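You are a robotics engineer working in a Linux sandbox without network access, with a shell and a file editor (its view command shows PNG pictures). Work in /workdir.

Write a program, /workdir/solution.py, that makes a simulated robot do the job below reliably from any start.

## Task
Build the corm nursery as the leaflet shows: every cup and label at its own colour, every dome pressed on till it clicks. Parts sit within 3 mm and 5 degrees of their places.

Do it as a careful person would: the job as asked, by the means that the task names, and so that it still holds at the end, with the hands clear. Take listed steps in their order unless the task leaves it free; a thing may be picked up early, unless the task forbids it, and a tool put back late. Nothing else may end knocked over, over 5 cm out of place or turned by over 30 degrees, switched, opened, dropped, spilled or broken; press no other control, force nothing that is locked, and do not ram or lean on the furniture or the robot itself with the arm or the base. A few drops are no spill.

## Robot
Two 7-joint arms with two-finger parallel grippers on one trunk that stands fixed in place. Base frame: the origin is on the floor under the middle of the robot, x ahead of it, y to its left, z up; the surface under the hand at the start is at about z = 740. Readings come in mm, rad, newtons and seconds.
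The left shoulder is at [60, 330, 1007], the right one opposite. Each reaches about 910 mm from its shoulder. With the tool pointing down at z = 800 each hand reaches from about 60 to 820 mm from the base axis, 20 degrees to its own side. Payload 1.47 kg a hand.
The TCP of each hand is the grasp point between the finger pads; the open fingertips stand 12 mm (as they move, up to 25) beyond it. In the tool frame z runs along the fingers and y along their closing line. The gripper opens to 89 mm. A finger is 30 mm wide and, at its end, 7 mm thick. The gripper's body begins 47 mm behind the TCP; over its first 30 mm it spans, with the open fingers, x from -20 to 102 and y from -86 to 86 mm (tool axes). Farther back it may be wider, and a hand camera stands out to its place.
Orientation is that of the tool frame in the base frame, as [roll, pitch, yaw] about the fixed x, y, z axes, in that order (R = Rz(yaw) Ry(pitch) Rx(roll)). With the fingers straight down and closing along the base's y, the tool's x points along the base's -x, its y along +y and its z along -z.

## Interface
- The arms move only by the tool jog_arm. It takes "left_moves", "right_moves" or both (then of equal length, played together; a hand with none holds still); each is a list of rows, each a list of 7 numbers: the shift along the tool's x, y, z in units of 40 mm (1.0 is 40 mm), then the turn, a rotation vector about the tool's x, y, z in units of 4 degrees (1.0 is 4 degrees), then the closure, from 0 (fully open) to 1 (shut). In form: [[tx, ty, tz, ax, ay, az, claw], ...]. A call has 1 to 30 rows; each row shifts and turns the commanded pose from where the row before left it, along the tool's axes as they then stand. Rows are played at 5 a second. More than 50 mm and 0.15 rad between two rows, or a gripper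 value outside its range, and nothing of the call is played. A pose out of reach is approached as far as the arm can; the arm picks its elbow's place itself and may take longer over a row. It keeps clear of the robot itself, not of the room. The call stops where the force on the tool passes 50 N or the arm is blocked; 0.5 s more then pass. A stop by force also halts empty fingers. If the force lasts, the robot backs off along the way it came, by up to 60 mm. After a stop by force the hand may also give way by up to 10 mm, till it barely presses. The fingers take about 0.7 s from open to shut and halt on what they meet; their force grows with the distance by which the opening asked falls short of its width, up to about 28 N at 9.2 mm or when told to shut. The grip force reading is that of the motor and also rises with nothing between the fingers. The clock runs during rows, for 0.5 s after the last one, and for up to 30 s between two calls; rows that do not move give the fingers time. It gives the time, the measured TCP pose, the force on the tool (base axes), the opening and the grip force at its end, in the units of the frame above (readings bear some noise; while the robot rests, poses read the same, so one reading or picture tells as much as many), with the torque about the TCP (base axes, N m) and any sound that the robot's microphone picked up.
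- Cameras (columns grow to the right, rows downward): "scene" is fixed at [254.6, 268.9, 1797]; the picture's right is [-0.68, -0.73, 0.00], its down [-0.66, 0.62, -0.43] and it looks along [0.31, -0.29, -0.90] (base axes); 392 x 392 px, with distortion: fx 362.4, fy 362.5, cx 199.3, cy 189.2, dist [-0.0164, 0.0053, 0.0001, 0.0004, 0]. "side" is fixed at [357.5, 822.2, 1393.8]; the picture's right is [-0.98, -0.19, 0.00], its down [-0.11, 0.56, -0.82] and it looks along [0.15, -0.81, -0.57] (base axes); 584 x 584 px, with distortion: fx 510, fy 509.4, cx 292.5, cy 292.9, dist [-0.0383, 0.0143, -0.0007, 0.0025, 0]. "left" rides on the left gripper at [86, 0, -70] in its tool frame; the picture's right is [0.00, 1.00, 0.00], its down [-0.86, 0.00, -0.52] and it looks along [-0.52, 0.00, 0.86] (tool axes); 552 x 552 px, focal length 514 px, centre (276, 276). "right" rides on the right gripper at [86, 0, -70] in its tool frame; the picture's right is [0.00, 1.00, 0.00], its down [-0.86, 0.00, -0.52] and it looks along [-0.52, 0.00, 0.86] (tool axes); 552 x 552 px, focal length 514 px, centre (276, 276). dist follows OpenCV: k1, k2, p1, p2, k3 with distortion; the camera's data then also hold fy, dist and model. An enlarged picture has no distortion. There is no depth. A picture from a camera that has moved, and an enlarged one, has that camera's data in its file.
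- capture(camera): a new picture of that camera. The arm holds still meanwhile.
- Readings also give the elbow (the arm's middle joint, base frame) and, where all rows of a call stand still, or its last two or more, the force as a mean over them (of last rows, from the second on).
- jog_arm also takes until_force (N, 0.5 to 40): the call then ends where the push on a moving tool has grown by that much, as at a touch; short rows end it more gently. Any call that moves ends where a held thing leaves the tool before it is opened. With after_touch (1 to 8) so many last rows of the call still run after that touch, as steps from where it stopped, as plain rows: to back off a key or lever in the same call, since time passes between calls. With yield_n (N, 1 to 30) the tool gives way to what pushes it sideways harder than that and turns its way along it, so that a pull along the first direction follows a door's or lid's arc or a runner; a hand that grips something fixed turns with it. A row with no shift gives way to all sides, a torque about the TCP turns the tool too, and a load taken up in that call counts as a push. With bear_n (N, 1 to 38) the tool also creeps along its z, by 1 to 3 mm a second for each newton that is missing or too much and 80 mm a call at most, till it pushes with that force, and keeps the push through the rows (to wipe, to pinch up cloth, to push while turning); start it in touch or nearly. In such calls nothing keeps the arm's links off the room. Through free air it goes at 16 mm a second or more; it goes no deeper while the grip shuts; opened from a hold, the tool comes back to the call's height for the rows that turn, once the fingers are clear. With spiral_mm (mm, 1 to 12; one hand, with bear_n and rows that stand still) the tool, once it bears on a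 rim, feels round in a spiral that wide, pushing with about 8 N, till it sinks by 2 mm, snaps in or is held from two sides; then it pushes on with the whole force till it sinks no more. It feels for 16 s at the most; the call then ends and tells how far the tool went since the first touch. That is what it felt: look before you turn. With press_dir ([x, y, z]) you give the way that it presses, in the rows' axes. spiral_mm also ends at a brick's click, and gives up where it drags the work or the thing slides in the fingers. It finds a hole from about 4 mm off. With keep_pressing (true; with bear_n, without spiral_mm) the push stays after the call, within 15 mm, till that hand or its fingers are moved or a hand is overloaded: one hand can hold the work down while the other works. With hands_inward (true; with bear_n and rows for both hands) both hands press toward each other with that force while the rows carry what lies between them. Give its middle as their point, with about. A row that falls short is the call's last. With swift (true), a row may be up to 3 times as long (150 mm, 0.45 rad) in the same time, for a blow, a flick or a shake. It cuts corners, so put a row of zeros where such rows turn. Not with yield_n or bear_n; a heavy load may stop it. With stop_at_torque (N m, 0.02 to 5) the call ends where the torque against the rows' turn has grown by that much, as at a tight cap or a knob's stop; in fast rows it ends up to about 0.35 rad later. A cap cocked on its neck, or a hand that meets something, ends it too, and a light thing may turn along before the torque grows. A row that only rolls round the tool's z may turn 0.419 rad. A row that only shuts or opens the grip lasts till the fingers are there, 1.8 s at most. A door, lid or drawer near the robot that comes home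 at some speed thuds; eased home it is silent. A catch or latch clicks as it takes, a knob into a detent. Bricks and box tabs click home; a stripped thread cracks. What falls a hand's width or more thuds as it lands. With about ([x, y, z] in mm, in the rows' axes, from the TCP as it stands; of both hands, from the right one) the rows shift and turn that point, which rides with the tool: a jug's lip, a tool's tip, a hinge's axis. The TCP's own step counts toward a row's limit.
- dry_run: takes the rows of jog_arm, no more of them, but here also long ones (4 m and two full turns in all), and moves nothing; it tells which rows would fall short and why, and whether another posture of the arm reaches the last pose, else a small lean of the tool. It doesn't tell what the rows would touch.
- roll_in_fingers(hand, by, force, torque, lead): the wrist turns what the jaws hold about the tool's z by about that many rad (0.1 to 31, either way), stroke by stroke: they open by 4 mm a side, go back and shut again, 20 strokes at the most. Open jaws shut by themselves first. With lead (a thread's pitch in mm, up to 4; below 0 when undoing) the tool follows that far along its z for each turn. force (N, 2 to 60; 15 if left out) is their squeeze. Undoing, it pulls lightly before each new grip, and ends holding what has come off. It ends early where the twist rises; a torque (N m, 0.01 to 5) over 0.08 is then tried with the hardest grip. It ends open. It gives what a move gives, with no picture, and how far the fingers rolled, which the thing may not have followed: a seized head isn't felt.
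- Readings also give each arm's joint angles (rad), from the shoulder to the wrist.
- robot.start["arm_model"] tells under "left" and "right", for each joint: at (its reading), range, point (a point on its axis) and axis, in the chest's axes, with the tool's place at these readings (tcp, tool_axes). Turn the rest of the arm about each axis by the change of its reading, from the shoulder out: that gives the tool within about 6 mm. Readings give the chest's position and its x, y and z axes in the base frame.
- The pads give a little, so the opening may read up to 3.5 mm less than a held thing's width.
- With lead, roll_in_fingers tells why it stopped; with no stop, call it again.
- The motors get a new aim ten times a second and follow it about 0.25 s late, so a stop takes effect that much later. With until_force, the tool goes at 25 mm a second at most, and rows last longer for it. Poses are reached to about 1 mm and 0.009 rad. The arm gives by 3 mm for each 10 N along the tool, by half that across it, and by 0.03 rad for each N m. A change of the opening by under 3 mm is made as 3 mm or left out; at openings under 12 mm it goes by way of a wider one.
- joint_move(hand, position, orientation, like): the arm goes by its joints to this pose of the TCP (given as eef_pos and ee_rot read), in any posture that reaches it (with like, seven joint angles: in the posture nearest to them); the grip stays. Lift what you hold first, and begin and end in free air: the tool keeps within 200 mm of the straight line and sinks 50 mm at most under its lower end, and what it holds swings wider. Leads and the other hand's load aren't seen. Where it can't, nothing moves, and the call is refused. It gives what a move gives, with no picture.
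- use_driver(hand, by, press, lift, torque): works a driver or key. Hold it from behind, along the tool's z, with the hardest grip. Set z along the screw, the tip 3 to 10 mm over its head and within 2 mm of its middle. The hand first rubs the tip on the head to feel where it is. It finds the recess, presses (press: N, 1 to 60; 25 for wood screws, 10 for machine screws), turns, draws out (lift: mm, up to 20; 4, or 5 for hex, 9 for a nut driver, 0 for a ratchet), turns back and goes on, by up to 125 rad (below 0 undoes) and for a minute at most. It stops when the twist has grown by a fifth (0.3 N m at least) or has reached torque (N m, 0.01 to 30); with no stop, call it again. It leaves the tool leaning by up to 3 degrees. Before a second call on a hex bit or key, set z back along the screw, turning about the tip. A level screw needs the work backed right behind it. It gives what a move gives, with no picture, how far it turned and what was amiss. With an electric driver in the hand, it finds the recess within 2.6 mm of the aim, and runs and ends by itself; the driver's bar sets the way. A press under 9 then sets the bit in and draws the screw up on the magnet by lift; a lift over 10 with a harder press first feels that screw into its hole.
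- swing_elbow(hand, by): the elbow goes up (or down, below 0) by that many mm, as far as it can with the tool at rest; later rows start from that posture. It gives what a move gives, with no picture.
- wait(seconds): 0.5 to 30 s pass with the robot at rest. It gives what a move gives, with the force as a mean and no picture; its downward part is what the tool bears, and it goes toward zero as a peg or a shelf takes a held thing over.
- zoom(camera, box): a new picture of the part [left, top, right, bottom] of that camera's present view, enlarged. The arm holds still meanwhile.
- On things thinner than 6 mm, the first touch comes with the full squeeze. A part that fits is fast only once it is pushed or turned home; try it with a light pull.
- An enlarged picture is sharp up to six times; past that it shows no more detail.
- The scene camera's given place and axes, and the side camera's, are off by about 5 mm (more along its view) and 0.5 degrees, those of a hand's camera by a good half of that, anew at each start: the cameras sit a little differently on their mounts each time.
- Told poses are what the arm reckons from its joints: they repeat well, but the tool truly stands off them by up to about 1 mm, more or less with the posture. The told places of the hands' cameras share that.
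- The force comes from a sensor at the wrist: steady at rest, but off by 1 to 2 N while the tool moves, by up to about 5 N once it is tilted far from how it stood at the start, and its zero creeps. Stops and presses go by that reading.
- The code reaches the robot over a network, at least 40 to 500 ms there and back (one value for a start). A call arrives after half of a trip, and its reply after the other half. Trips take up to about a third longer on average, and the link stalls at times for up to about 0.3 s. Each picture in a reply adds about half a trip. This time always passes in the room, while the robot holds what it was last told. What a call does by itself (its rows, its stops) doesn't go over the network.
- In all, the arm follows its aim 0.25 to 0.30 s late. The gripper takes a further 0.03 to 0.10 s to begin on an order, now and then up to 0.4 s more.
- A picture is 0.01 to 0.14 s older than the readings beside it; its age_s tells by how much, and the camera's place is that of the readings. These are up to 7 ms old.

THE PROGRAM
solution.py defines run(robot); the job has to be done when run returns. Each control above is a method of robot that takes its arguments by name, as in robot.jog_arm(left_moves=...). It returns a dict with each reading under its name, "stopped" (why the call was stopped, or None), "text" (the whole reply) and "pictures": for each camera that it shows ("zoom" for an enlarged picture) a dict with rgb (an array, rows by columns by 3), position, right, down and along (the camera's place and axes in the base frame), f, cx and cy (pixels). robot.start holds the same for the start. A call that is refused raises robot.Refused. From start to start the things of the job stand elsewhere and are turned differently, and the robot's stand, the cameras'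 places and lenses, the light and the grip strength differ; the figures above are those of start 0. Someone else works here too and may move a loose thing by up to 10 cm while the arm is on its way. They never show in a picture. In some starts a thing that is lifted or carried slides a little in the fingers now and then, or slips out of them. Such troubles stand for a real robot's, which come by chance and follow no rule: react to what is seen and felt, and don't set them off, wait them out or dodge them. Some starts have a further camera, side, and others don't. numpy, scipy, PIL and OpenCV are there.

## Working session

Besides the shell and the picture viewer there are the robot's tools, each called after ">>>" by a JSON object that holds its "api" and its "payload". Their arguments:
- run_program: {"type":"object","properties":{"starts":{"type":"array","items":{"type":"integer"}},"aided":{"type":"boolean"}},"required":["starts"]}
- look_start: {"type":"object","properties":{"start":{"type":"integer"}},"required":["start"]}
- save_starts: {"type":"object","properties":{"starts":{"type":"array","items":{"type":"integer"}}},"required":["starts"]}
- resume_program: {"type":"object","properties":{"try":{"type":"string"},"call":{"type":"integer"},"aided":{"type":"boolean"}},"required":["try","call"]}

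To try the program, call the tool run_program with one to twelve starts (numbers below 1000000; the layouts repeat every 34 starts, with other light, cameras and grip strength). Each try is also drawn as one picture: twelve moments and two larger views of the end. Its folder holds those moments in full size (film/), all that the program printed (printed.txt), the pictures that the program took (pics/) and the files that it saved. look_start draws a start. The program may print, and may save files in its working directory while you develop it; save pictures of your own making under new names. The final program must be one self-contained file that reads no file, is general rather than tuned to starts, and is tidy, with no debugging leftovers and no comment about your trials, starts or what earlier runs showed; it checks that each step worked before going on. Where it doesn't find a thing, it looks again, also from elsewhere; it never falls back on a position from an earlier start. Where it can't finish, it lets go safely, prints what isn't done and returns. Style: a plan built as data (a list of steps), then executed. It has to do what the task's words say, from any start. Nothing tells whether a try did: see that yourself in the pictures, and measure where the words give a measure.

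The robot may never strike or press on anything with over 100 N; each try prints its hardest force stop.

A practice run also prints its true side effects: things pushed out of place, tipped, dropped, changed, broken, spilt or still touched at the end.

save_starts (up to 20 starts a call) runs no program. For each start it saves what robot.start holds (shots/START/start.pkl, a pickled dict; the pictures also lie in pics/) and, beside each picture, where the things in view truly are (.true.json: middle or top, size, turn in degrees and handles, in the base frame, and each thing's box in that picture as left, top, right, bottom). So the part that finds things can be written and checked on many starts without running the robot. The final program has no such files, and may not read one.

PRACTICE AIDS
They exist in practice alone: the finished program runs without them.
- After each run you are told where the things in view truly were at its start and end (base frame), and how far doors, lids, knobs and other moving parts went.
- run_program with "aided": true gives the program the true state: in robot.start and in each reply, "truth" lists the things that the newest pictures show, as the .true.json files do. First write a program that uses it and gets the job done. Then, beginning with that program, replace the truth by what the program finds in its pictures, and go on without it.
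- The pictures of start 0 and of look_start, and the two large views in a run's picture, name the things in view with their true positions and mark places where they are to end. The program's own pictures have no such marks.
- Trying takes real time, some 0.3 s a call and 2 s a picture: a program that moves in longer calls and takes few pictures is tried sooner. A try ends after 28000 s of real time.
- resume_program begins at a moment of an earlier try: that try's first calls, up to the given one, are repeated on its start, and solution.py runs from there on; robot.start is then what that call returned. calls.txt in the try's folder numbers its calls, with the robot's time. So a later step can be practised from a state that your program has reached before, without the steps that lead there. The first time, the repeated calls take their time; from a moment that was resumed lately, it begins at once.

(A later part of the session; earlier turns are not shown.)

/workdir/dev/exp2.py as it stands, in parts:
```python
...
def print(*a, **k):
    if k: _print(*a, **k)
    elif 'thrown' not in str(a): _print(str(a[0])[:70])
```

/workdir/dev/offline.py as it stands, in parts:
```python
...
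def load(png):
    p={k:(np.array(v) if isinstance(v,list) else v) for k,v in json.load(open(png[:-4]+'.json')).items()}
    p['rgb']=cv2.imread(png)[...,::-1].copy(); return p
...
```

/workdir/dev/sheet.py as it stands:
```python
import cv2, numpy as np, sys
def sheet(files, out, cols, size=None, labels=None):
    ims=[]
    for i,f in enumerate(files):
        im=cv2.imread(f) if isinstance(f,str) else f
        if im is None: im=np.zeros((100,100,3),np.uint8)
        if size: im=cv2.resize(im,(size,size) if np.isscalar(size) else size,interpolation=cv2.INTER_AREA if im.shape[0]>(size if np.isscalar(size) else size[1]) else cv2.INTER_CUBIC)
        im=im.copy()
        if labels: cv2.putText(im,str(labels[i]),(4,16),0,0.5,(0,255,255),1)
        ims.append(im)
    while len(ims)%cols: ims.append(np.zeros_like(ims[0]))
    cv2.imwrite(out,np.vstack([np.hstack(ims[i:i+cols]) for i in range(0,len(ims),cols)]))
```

```bash
cd /workdir; cp solution.py tmp/final_b.py; cat dev/pics.py; ls runs/056_start116 runs/056_start118; ls runs/056_start116/pics | tail -3;  ls runs/056_start118/pics | tail -3; head -c 1500 runs/056_start116/calls.txt
```

```text
import sys,glob,cv2,numpy as np,os,re
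sys.path.insert(0,'/workdir/dev')
from sheet import sheet
run,a,b=sys.argv[1],int(sys.argv[2]),int(sys.argv[3]); cols=int(sys.argv[4]); size=int(sys.argv[5]); out=sys.argv[6] if len(sys.argv)>6 else 'a'
d=glob.glob(f'/workdir/runs/{run}*')[-1]
T={int(l.split()[0]):l.split()[1] for l in open(d+'/calls.txt')}
ims=[]
for f in sorted(glob.glob(d+'/pics/*.png'),key=lambda f:int(os.path.basename(f).split('_')[0])):
    n=int(os.path.basename(f).split('_')[0])
    if a<=n<=b:
        im=cv2.imread(f)
        if im.mean()<90: im=np.clip(255*(im/255.)**0.75,0,255).astype(np.uint8)
        im=cv2.resize(im,(size,size),interpolation=cv2.INTER_AREA)
        cv2.putText(im,os.path.basename(f)[:-4][:6],(3,14),0,0.5,(0,255,255),1); ims.append(im)
print(len(ims)); sheet(ims,f'/workdir/tmp/{out}.png',cols)
runs/056_start116:
calls.txt
film
film.png
pics
printed.txt
solution.py

runs/056_start118:
calls.txt
film
film.png
pics
printed.txt
solution.py
991_left.png
996_left.json
996_left.png
932_right.png
934_right.json
934_right.png
1 1.2 s jog_arm
2 4.8 s joint_move
3 6.0 s jog_arm
4 9.6 s joint_move
5 10.9 s jog_arm
6 12.8 s joint_move
7 14.6 s jog_arm
8 14.7 s capture
9 16.0 s jog_arm
10 17.9 s joint_move
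11 19.7 s jog_arm
12 19.9 s capture
13 21.2 s jog_arm
14 23.4 s joint_move
15 26.1 s jog_arm
16 27.3 s jog_arm
17 27.4 s capture
18 28.7 s jog_arm
19 31.1 s joint_move
20 32.9 s jog_arm
21 33.0 s capture
22 34.5 s jog_arm
23 36.8 s joint_move
24 39.4 s jog_arm
25 40.7 s jog_arm
26 42.7 s joint_move
27 44.6 s jog_arm
28 44.7 s capture
29 46.0 s jog_arm
30 48.5 s joint_move
31 51.1 s jog_arm
32 51.2 s capture
33 52.5 s jog_arm
34 54.0 s joint_move
35 55.9 s jog_arm
36 56.0 s capture
37 57.3 s jog_arm
38 59.6 s joint_move
39 62.2 s jog_arm
40 62.4 s capture
41 66.4 s jog_arm
42 68.6 s joint_move
43 71.1 s jog_arm
44 71.2 s capture
45 74.8 s jog_arm
46 74.9 s capture
47 78.4 s jog_arm
48 78.5 s capture
49 82.3 s jog_arm
50 82.4 s capture
51 85.2 s jog_arm
52 87.4 s joint_move
53 89.3 s jog_arm
54 90.5 s jog_arm
55 93.3 s joint_move
56 96.3 s jog_arm
57 96.4 s capture
58 100.6 s jog_arm
59 100.7 s capture
60 104.8 s jog_arm
61 105.0 s capture
62 108.9 s jog_arm
63 109.0 s capture
64 125.5 s jog_arm
65 127.4 s joint_move
66 129.3 s jog_arm
67 130.6 s jog_arm
68 132.4 s joint_move
69 135.4 s jog_arm
70 135.5 s capture
71 136.9 s jog_arm
72 139.4 s jog_arm
73 140.8 s jog_arm
74 146.5 s jog_arm
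75 147.8 s jog_arm
76 147.9 s capture
77 149.4 s jog_arm
78 150.4 s jog_arm
79 151.7 s jog_arm
80 153.6 s jog_arm
81
```

View /workdir/runs/056_start116/film.png

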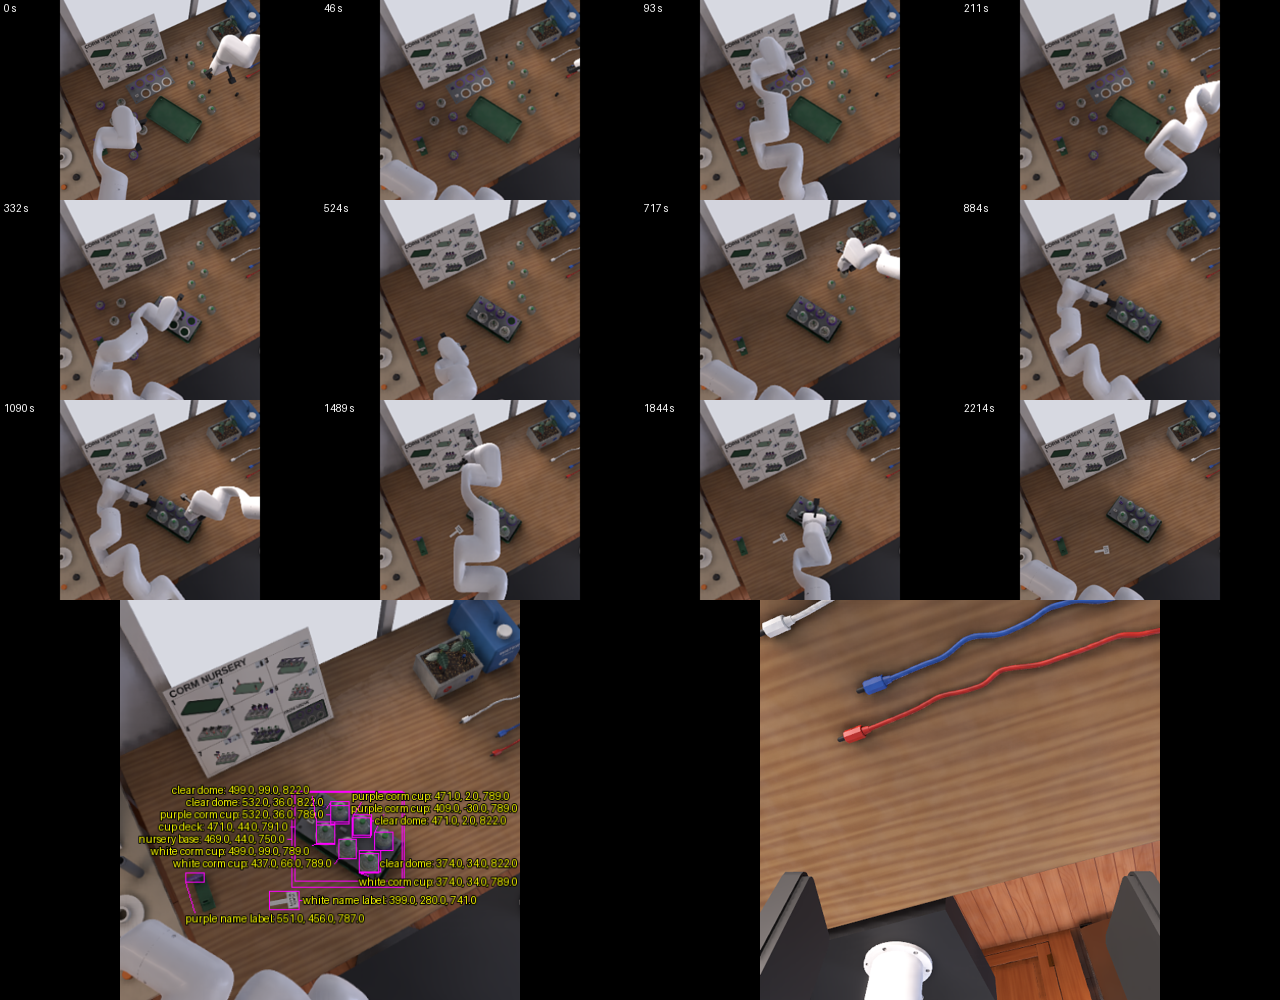

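View /workdir/runs/056_start118/film.png

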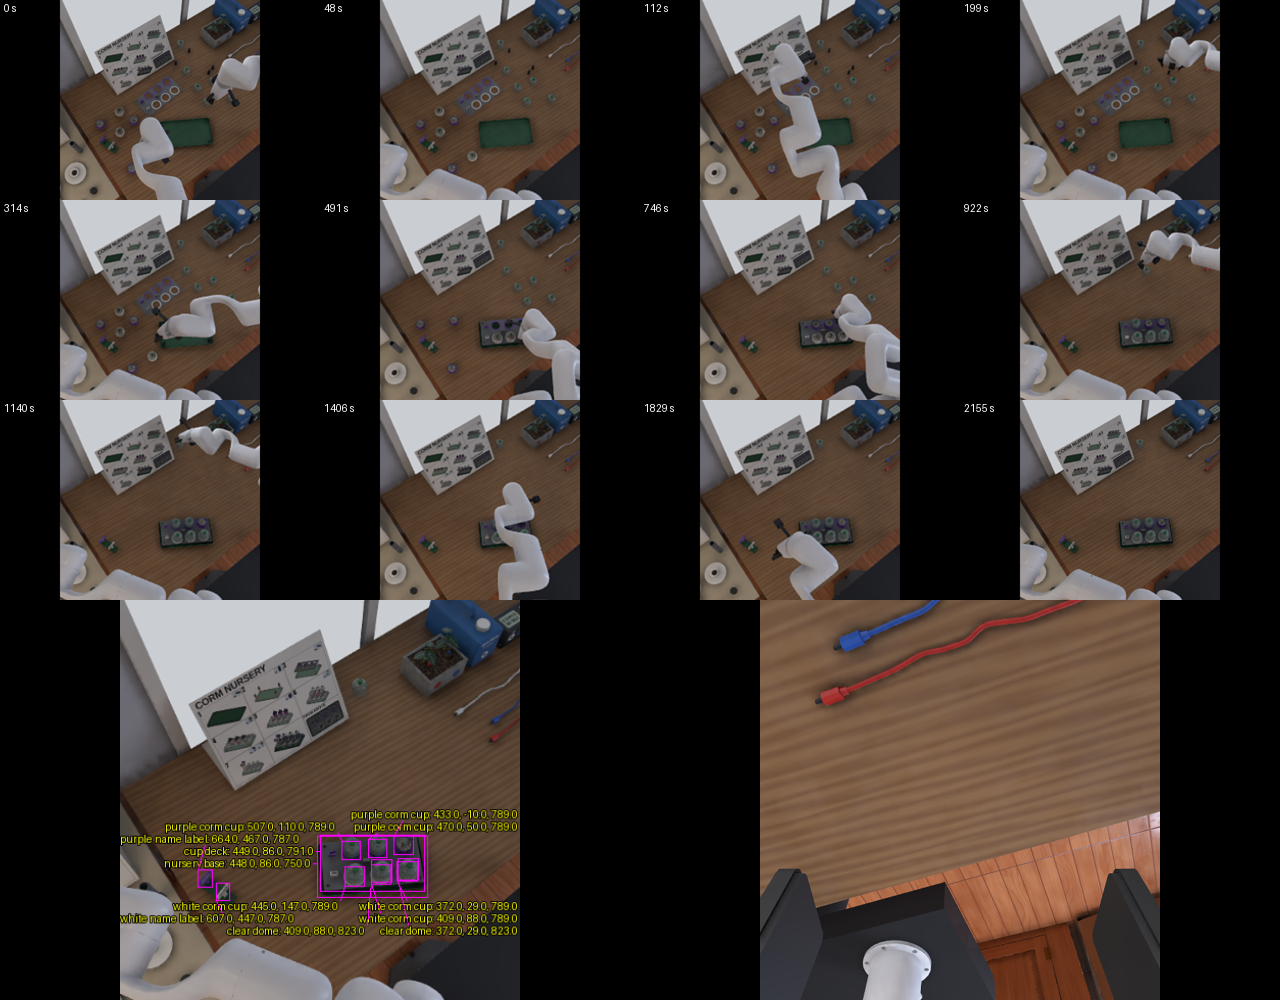

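```bash
cd /workdir && cat runs/056_start118/printed.txt | head -3; ls runs/056_start118/pics | grep png | sort -n | awk -F_ '$1>500' | tr '\n' ' '; echo; awk '$2>880 && $2<1200' runs/056_start118/calls.txt | tr '\n' ';' | head -c 6000; echo; ls runs/056_start116/pics | grep png | sort -n | awk -F_ '$1>600' | tr '\n' ' '; cat runs/056_start116/pics/996_left.json
```

```text
purple cup 1 in its ring: the left arm was stopped: stopped in row 13 (left hand): the held thing left the tool; the commanded pose is now the measured one
dome on purple cup 3: the fingers didn't close on the dome
dome on purple cup 3: the fingers didn't close on the dome
501_right.png 505_right.png 512_left.png 514_left.png 516_left.png 519_left.png 526_right.png 528_right.png 530_right.png 532_right.png 535_right.png 545_left.png 549_left.png 553_left.png 557_left.png 564_right.png 569_right.png 573_right.png 577_right.png 584_left.png 586_left.png 588_left.png 590_left.png 598_right.png 600_right.png 602_right.png 604_right.png 611_left.png 616_left.png 620_left.png 624_left.png 631_right.png 635_right.png 639_right.png 643_right.png 650_left.png 653_left.png 655_left.png 657_left.png 664_right.png 666_right.png 668_right.png 670_right.png 678_left.png 682_left.png 686_left.png 690_left.png 697_right.png 701_right.png 705_right.png 709_right.png 717_left.png 719_left.png 721_left.png 723_left.png 730_right.png 732_right.png 734_right.png 736_right.png 744_left.png 748_left.png 752_left.png 756_left.png 763_right.png 767_right.png 771_right.png 775_right.png 783_left.png 785_left.png 787_left.png 789_left.png 797_right.png 799_right.png 801_right.png 803_right.png 810_left.png 815_left.png 819_left.png 823_left.png 830_right.png 834_right.png 838_right.png 842_right.png 849_left.png 851_left.png 853_left.png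 856_left.png 863_right.png 865_right.png 867_right.png 869_right.png 876_left.png 880_left.png 884_left.png 888_left.png 896_right.png 900_right.png 904_right.png 908_right.png 915_left.png 917_left.png 919_left.png 921_left.png 928_right.png 930_right.png 932_right.png 934_right.png 
371 883.3 s jog_arm;372 883.9 s capture;373 885.8 s jog_arm;374 888.6 s jog_arm;375 890.8 s jog_arm;376 896.5 s jog_arm;377 896.9 s capture;378 899.1 s jog_arm;379 901.8 s jog_arm;380 903.5 s jog_arm;381 906.4 s jog_arm;382 909.4 s jog_arm;383 911.9 s jog_arm;384 913.7 s jog_arm;385 915.9 s jog_arm;386 916.4 s capture;387 921.9 s jog_arm;388 922.3 s capture;389 924.2 s jog_arm;390 927.1 s jog_arm;391 929.0 s jog_arm;392 934.7 s jog_arm;393 935.1 s capture;394 937.3 s jog_arm;395 940.1 s jog_arm;396 941.8 s jog_arm;397 944.5 s jog_arm;398 947.5 s jog_arm;399 949.7 s jog_arm;400 951.5 s jog_arm;401 953.7 s jog_arm;402 954.1 s capture;403 961.4 s jog_arm;404 961.8 s capture;405 963.7 s jog_arm;406 966.5 s jog_arm;407 968.7 s jog_arm;408 970.4 s jog_arm;409 973.2 s jog_arm;410 975.5 s joint_move;411 977.1 s jog_arm;412 979.5 s joint_move;413 981.8 s jog_arm;414 982.2 s capture;415 984.1 s jog_arm;416 986.9 s joint_move;417 990.0 s jog_arm;418 990.4 s capture;419 992.3 s jog_arm;420 994.1 s joint_move;421 996.4 s jog_arm;422 996.9 s capture;423 998.7 s jog_arm;424 1001.5 s joint_move;425 1004.5 s jog_arm;426 1005.0 s capture;427 1006.9 s jog_arm;428 1010.3 s joint_move;429 1013.5 s jog_arm;430 1015.8 s jog_arm;431 1018.1 s joint_move;432 1020.4 s jog_arm;433 1020.8 s capture;434 1022.6 s jog_arm;435 1025.4 s joint_move;436 1028.4 s jog_arm;437 1028.9 s capture;438 1030.7 s jog_arm;439 1033.4 s joint_move;440 1036.4 s jog_arm;441 1036.9 s capture;442 1038.7 s jog_arm;443 1040.6 s joint_move;444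 1042.9 s jog_arm;445 1043.4 s capture;446 1051.6 s jog_arm;447 1055.0 s joint_move;448 1058.0 s jog_arm;449 1059.7 s jog_arm;450 1062.3 s joint_move;451 1064.5 s jog_arm;452 1065.0 s capture;453 1070.0 s jog_arm;454 1070.4 s capture;455 1075.5 s jog_arm;456 1075.9 s capture;457 1080.6 s jog_arm;458 1081.0 s capture;459 1087.3 s jog_arm;460 1090.1 s joint_move;461 1092.2 s jog_arm;462 1093.9 s jog_arm;463 1096.8 s joint_move;464 1100.0 s jog_arm;465 1100.5 s capture;466 1104.7 s jog_arm;467 1105.2 s capture;468 1109.5 s jog_arm;469 1110.0 s capture;470 1114.3 s jog_arm;471 1114.9 s capture;472 1140.4 s jog_arm;473 1140.8 s capture;474 1142.7 s jog_arm;475 1145.8 s jog_arm;476 1147.8 s jog_arm;477 1149.4 s jog_arm;478 1152.2 s jog_arm;479 1154.4 s joint_move;480 1156.1 s jog_arm;481 1158.4 s joint_move;482 1160.6 s jog_arm;483 1161.1 s capture;484 1162.9 s jog_arm;485 1165.0 s joint_move;486 1167.4 s jog_arm;487 1167.9 s capture;488 1169.8 s jog_arm;489 1172.4 s joint_move;490 1175.5 s jog_arm;491 1175.9 s capture;492 1177.9 s jog_arm;493 1180.6 s joint_move;494 1182.8 s jog_arm;495 1183.3 s capture;496 1185.3 s jog_arm;497 1188.2 s joint_move;498 1191.2 s jog_arm;499 1193.5 s jog_arm;500 1195.9 s joint_move;501 1198.1 s jog_arm;502 1198.6 s capture;
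618_left.png 638_left.png 642_left.png 646_left.png 650_left.png 657_right.png 662_right.png 667_right.png 671_right.png 678_left.png 680_left.png 682_left.png 684_left.png 686_left.png 688_left.png 690_left.png 693_left.png 695_left.png 701_left.png 712_left.png 716_left.png 720_left.png 725_left.png 732_right.png 736_right.png 740_right.png 744_right.png 751_left.png 753_left.png 755_left.png 757_left.png 759_left.png 762_left.png 764_left.png 766_left.png 770_left.png 781_left.png 785_left.png 790_left.png 794_left.png 801_right.png 805_right.png 809_right.png 813_right.png 820_left.png 822_left.png 824_left.png 826_left.png 828_left.png 831_left.png 833_left.png 835_left.png 839_left.png 850_left.png 854_left.png 858_left.png 862_left.png 870_right.png 874_right.png 878_right.png 882_right.png 889_left.png 891_left.png 893_left.png 895_left.png 897_left.png 899_left.png 901_left.png 905_left.png 908_left.png 919_left.png 923_left.png 927_left.png 931_left.png 938_right.png 942_right.png 946_right.png 950_right.png 957_left.png 960_left.png 962_left.png 964_left.png 966_left.png 968_left.png 972_left.png 974_left.png 976_left.png 987_left.png 991_left.png 996_left.png 1000_left.png 1008_right.png 1012_right.png 1016_right.png 1020_right.png 1027_left.png 1029_left.png 1031_left.png 1033_left.png 1035_left.png 1037_left.png 1041_left.png 1043_left.png 1046_left.png 1057_left.png 1061_left.png 1065_left.png 1069_left.png 1076_right.png 1080_right.png 1084_right.png 1088_right.png 1095_left.png 1097_left.png 1099_left.png 1101_left.png 1103_left.png 1106_left.png 1110_left.png 1112_left.png 1114_left.png {"position": [709.4, 52.0, 1250.8], "right": [0.0035, -1.0, 0.0052], "down": [-0.9999, -0.0034, 0.0157], "along": [-0.0157, -0.0053, -0.9999], "f": 513.8, "cx": 276.0, "cy":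 276.0, "age_s": 0.046}
```

```bash
cd /workdir && ls runs/056_start118/pics | grep png | sort -n | awk -F_ '$1>380 && $1<545' | tr '\n' ' '; python3 dev/pics.py 056_start118 420 542 6 300 a; python3 dev/pics.py 056_start116 600 840 7 260 b
```

```text
383_right.png 393_right.png 395_right.png 400_right.png 410_right.png 412_right.png 417_right.png 427_right.png 429_right.png 434_right.png 443_right.png 446_right.png 451_right.png 460_right.png 462_right.png 473_left.png 477_left.png 481_left.png 485_left.png 492_right.png 497_right.png 501_right.png 505_right.png 512_left.png 514_left.png 516_left.png 519_left.png 526_right.png 528_right.png 530_right.png 532_right.png 535_right.png 25
53
```

View /workdir/tmp/a.png

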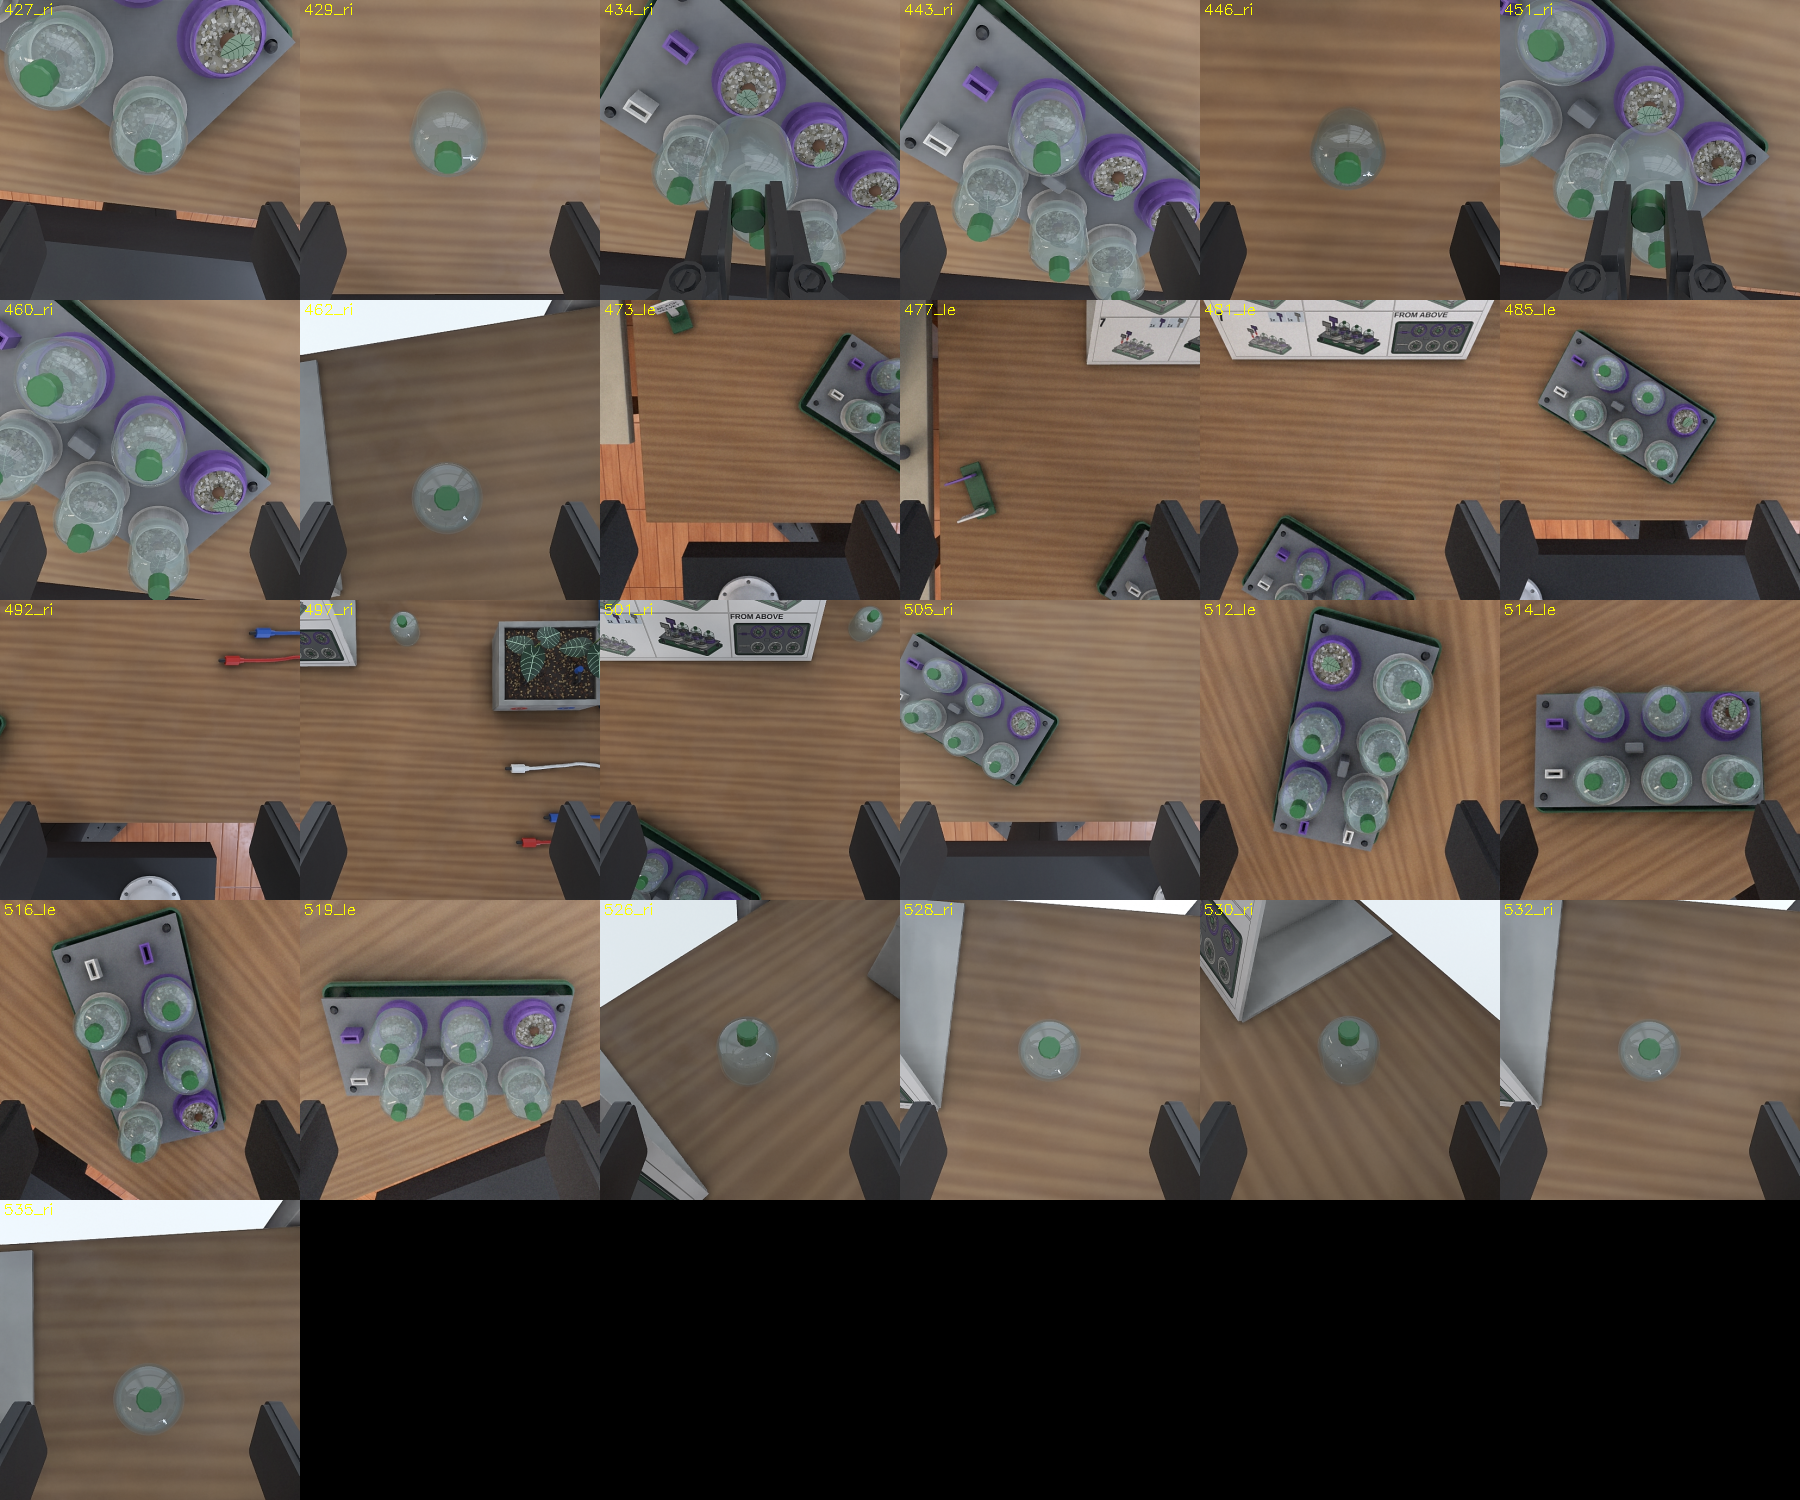

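```bash
cd /workdir && cat dev/offline.py | head -30; cat > tmp/m118.py <<'EOF'
import json,cv2,numpy as np,glob,os
d='/workdir/runs/056_start118/pics/'
for n in ('462_right','497_right','501_right','526_right','528_right','532_right','535_right','569_right','573_right','598_right','600_right','604_right'):
    j=json.load(open(d+n+'.json')); im=cv2.imread(d+n+'.png').astype(int)
    b,g,r=im[...,0],im[...,1],im[...,2]
    m=((g>r+25)&(g>b+15)).astype(np.uint8)
    k,lab,st,c=cv2.connectedComponentsWithStats(m)
    for i in range(1,k):
        if st[i,4]>80:
            u,v=c[i]; ray=np.array(j['along'])+np.array(j['right'])*(u-j['cx'])/j['f']+np.array(j['down'])*(v-j['cy'])/j['f']
            p=np.array(j['position']); q=p+ray*(792-p[2])/ray[2]
            if q[0]>800 and q[1]>-400: print(n,st[i,4],q.round(1),'cam',p,j['along'])
EOF
python3 tmp/m118.py; ls runs/056_start118/film; ls runs/056_start118/pics | grep png | sort -n | head -20 | tr '\n' ' '
```

```text
import sys,glob,json,re,pickle,time
sys.path.insert(0,'/workdir/dev')
src=''.join(open(f).read() for f in sorted(glob.glob('/workdir/src/[a-z]_*.py')))
exec(compile(src,'sol','exec'))
from sheet import sheet
np.set_printoptions(precision=2,suppress=True,linewidth=200)
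def load(png):
    p={k:(np.array(v) if isinstance(v,list) else v) for k,v in json.load(open(png[:-4]+'.json')).items()}
    p['rgb']=cv2.imread(png)[...,::-1].copy(); return p
def mkview(p,err=np.zeros(6),opening=89.):
    t=Pose(vec(*p['position']),np.array([p['right'],p['down'],p['along']]).T).carry(CAMERA.inverse())
    v=View(p,Fingers(t.place,t.axes,opening=opening),err); v.picture=p; return v
def draw(im,view,thing,others=(),col=(0,255,255),s=1,text=None):
    l,n=view.outline(thing,others)
    for u,v in view.project(thing.point(l))*s:
        im[int(v),int(u)]=col
        if s>1: im[int(v)-1:int(v)+1,int(u)-1:int(u)+1]=col
    if text is not None:
        u,v=view.project(thing.place)*s; cv2.putText(im,text,(int(u)+10,int(v)-10),0,0.4,col,1)
def logview(e,err=None):
    v=View(e['picture'],Fingers(*e['tool'],opening=e['opening']),e.get('err',np.zeros(6)) if err is None else err); v.picture=e['picture']; return v
462_right 1654 [ 918.6 -249.9  792. ] cam [ 920.3 -252.6  967.9] [0.1543, -0.0258, -0.9877]
497_right 331 [ 918.8 -250.9  792. ] cam [ 719.2 -330.6 1251.5] [-0.0236, 0.0046, -0.9997]
501_right 370 [ 919.4 -248.4  792. ] cam [ 708.7  -48.3 1251.5] [-0.0192, 0.0002, -0.9998]
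526_right 1210 [ 921.5 -250.7  792. ] cam [ 846.3 -184.8  968.8] [0.3221, -0.2917, -0.9007]
528_right 1295 [ 920.7 -250.8  792. ] cam [ 902.1 -254.   990.8] [0.0836, 0.0116, -0.9965]
532_right 1256 [ 920.6 -250.7  792. ] cam [ 913.4 -251.9  991.6] [0.0326, 0.0027, -0.9995]
535_right 1655 [ 921.  -250.9  792. ] cam [ 925.  -251.4  967.8] [0.1509, -0.0135, -0.9885]
569_right 318 [ 924.2 -250.5  792. ] cam [ 719.  -329.8 1251.2] [-0.0187, 0.0026, -0.9998]
573_right 368 [ 924.8 -248.2  792. ] cam [ 709.3  -49.4 1251.7] [-0.018, 0.0055, -0.9998]
598_right 1326 [ 926. -250.  792.] cam [ 843.1 -178.9  962.5] [0.3629, -0.3157, -0.8768]
600_right 1266 [ 926.1 -250.   792. ] cam [ 907.  -253.8  991.1] [0.0924, 0.0107, -0.9957]
604_right 1258 [ 925.9 -250.4  792. ] cam [ 919.1 -251.7  991.3] [0.0358, 0.0007, -0.9994]
00_0s.png
01_48s.png
02_112s.png
03_199s.png
04_314s.png
05_491s.png
06_746s.png
07_922s.png
08_1140s.png
09_1406s.png
10_1829s.png
11_2155s.png
000_left.png 000_right.png 000_scene.png 000_side.png 011_left.png 016_left.png 021_left.png 026_left.png 035_right.png 041_right.png 046_right.png 051_right.png 057_right.png 059_right.png 062_right.png 064_right.png 074_left.png 077_left.png 079_left.png 082_left.png 
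```

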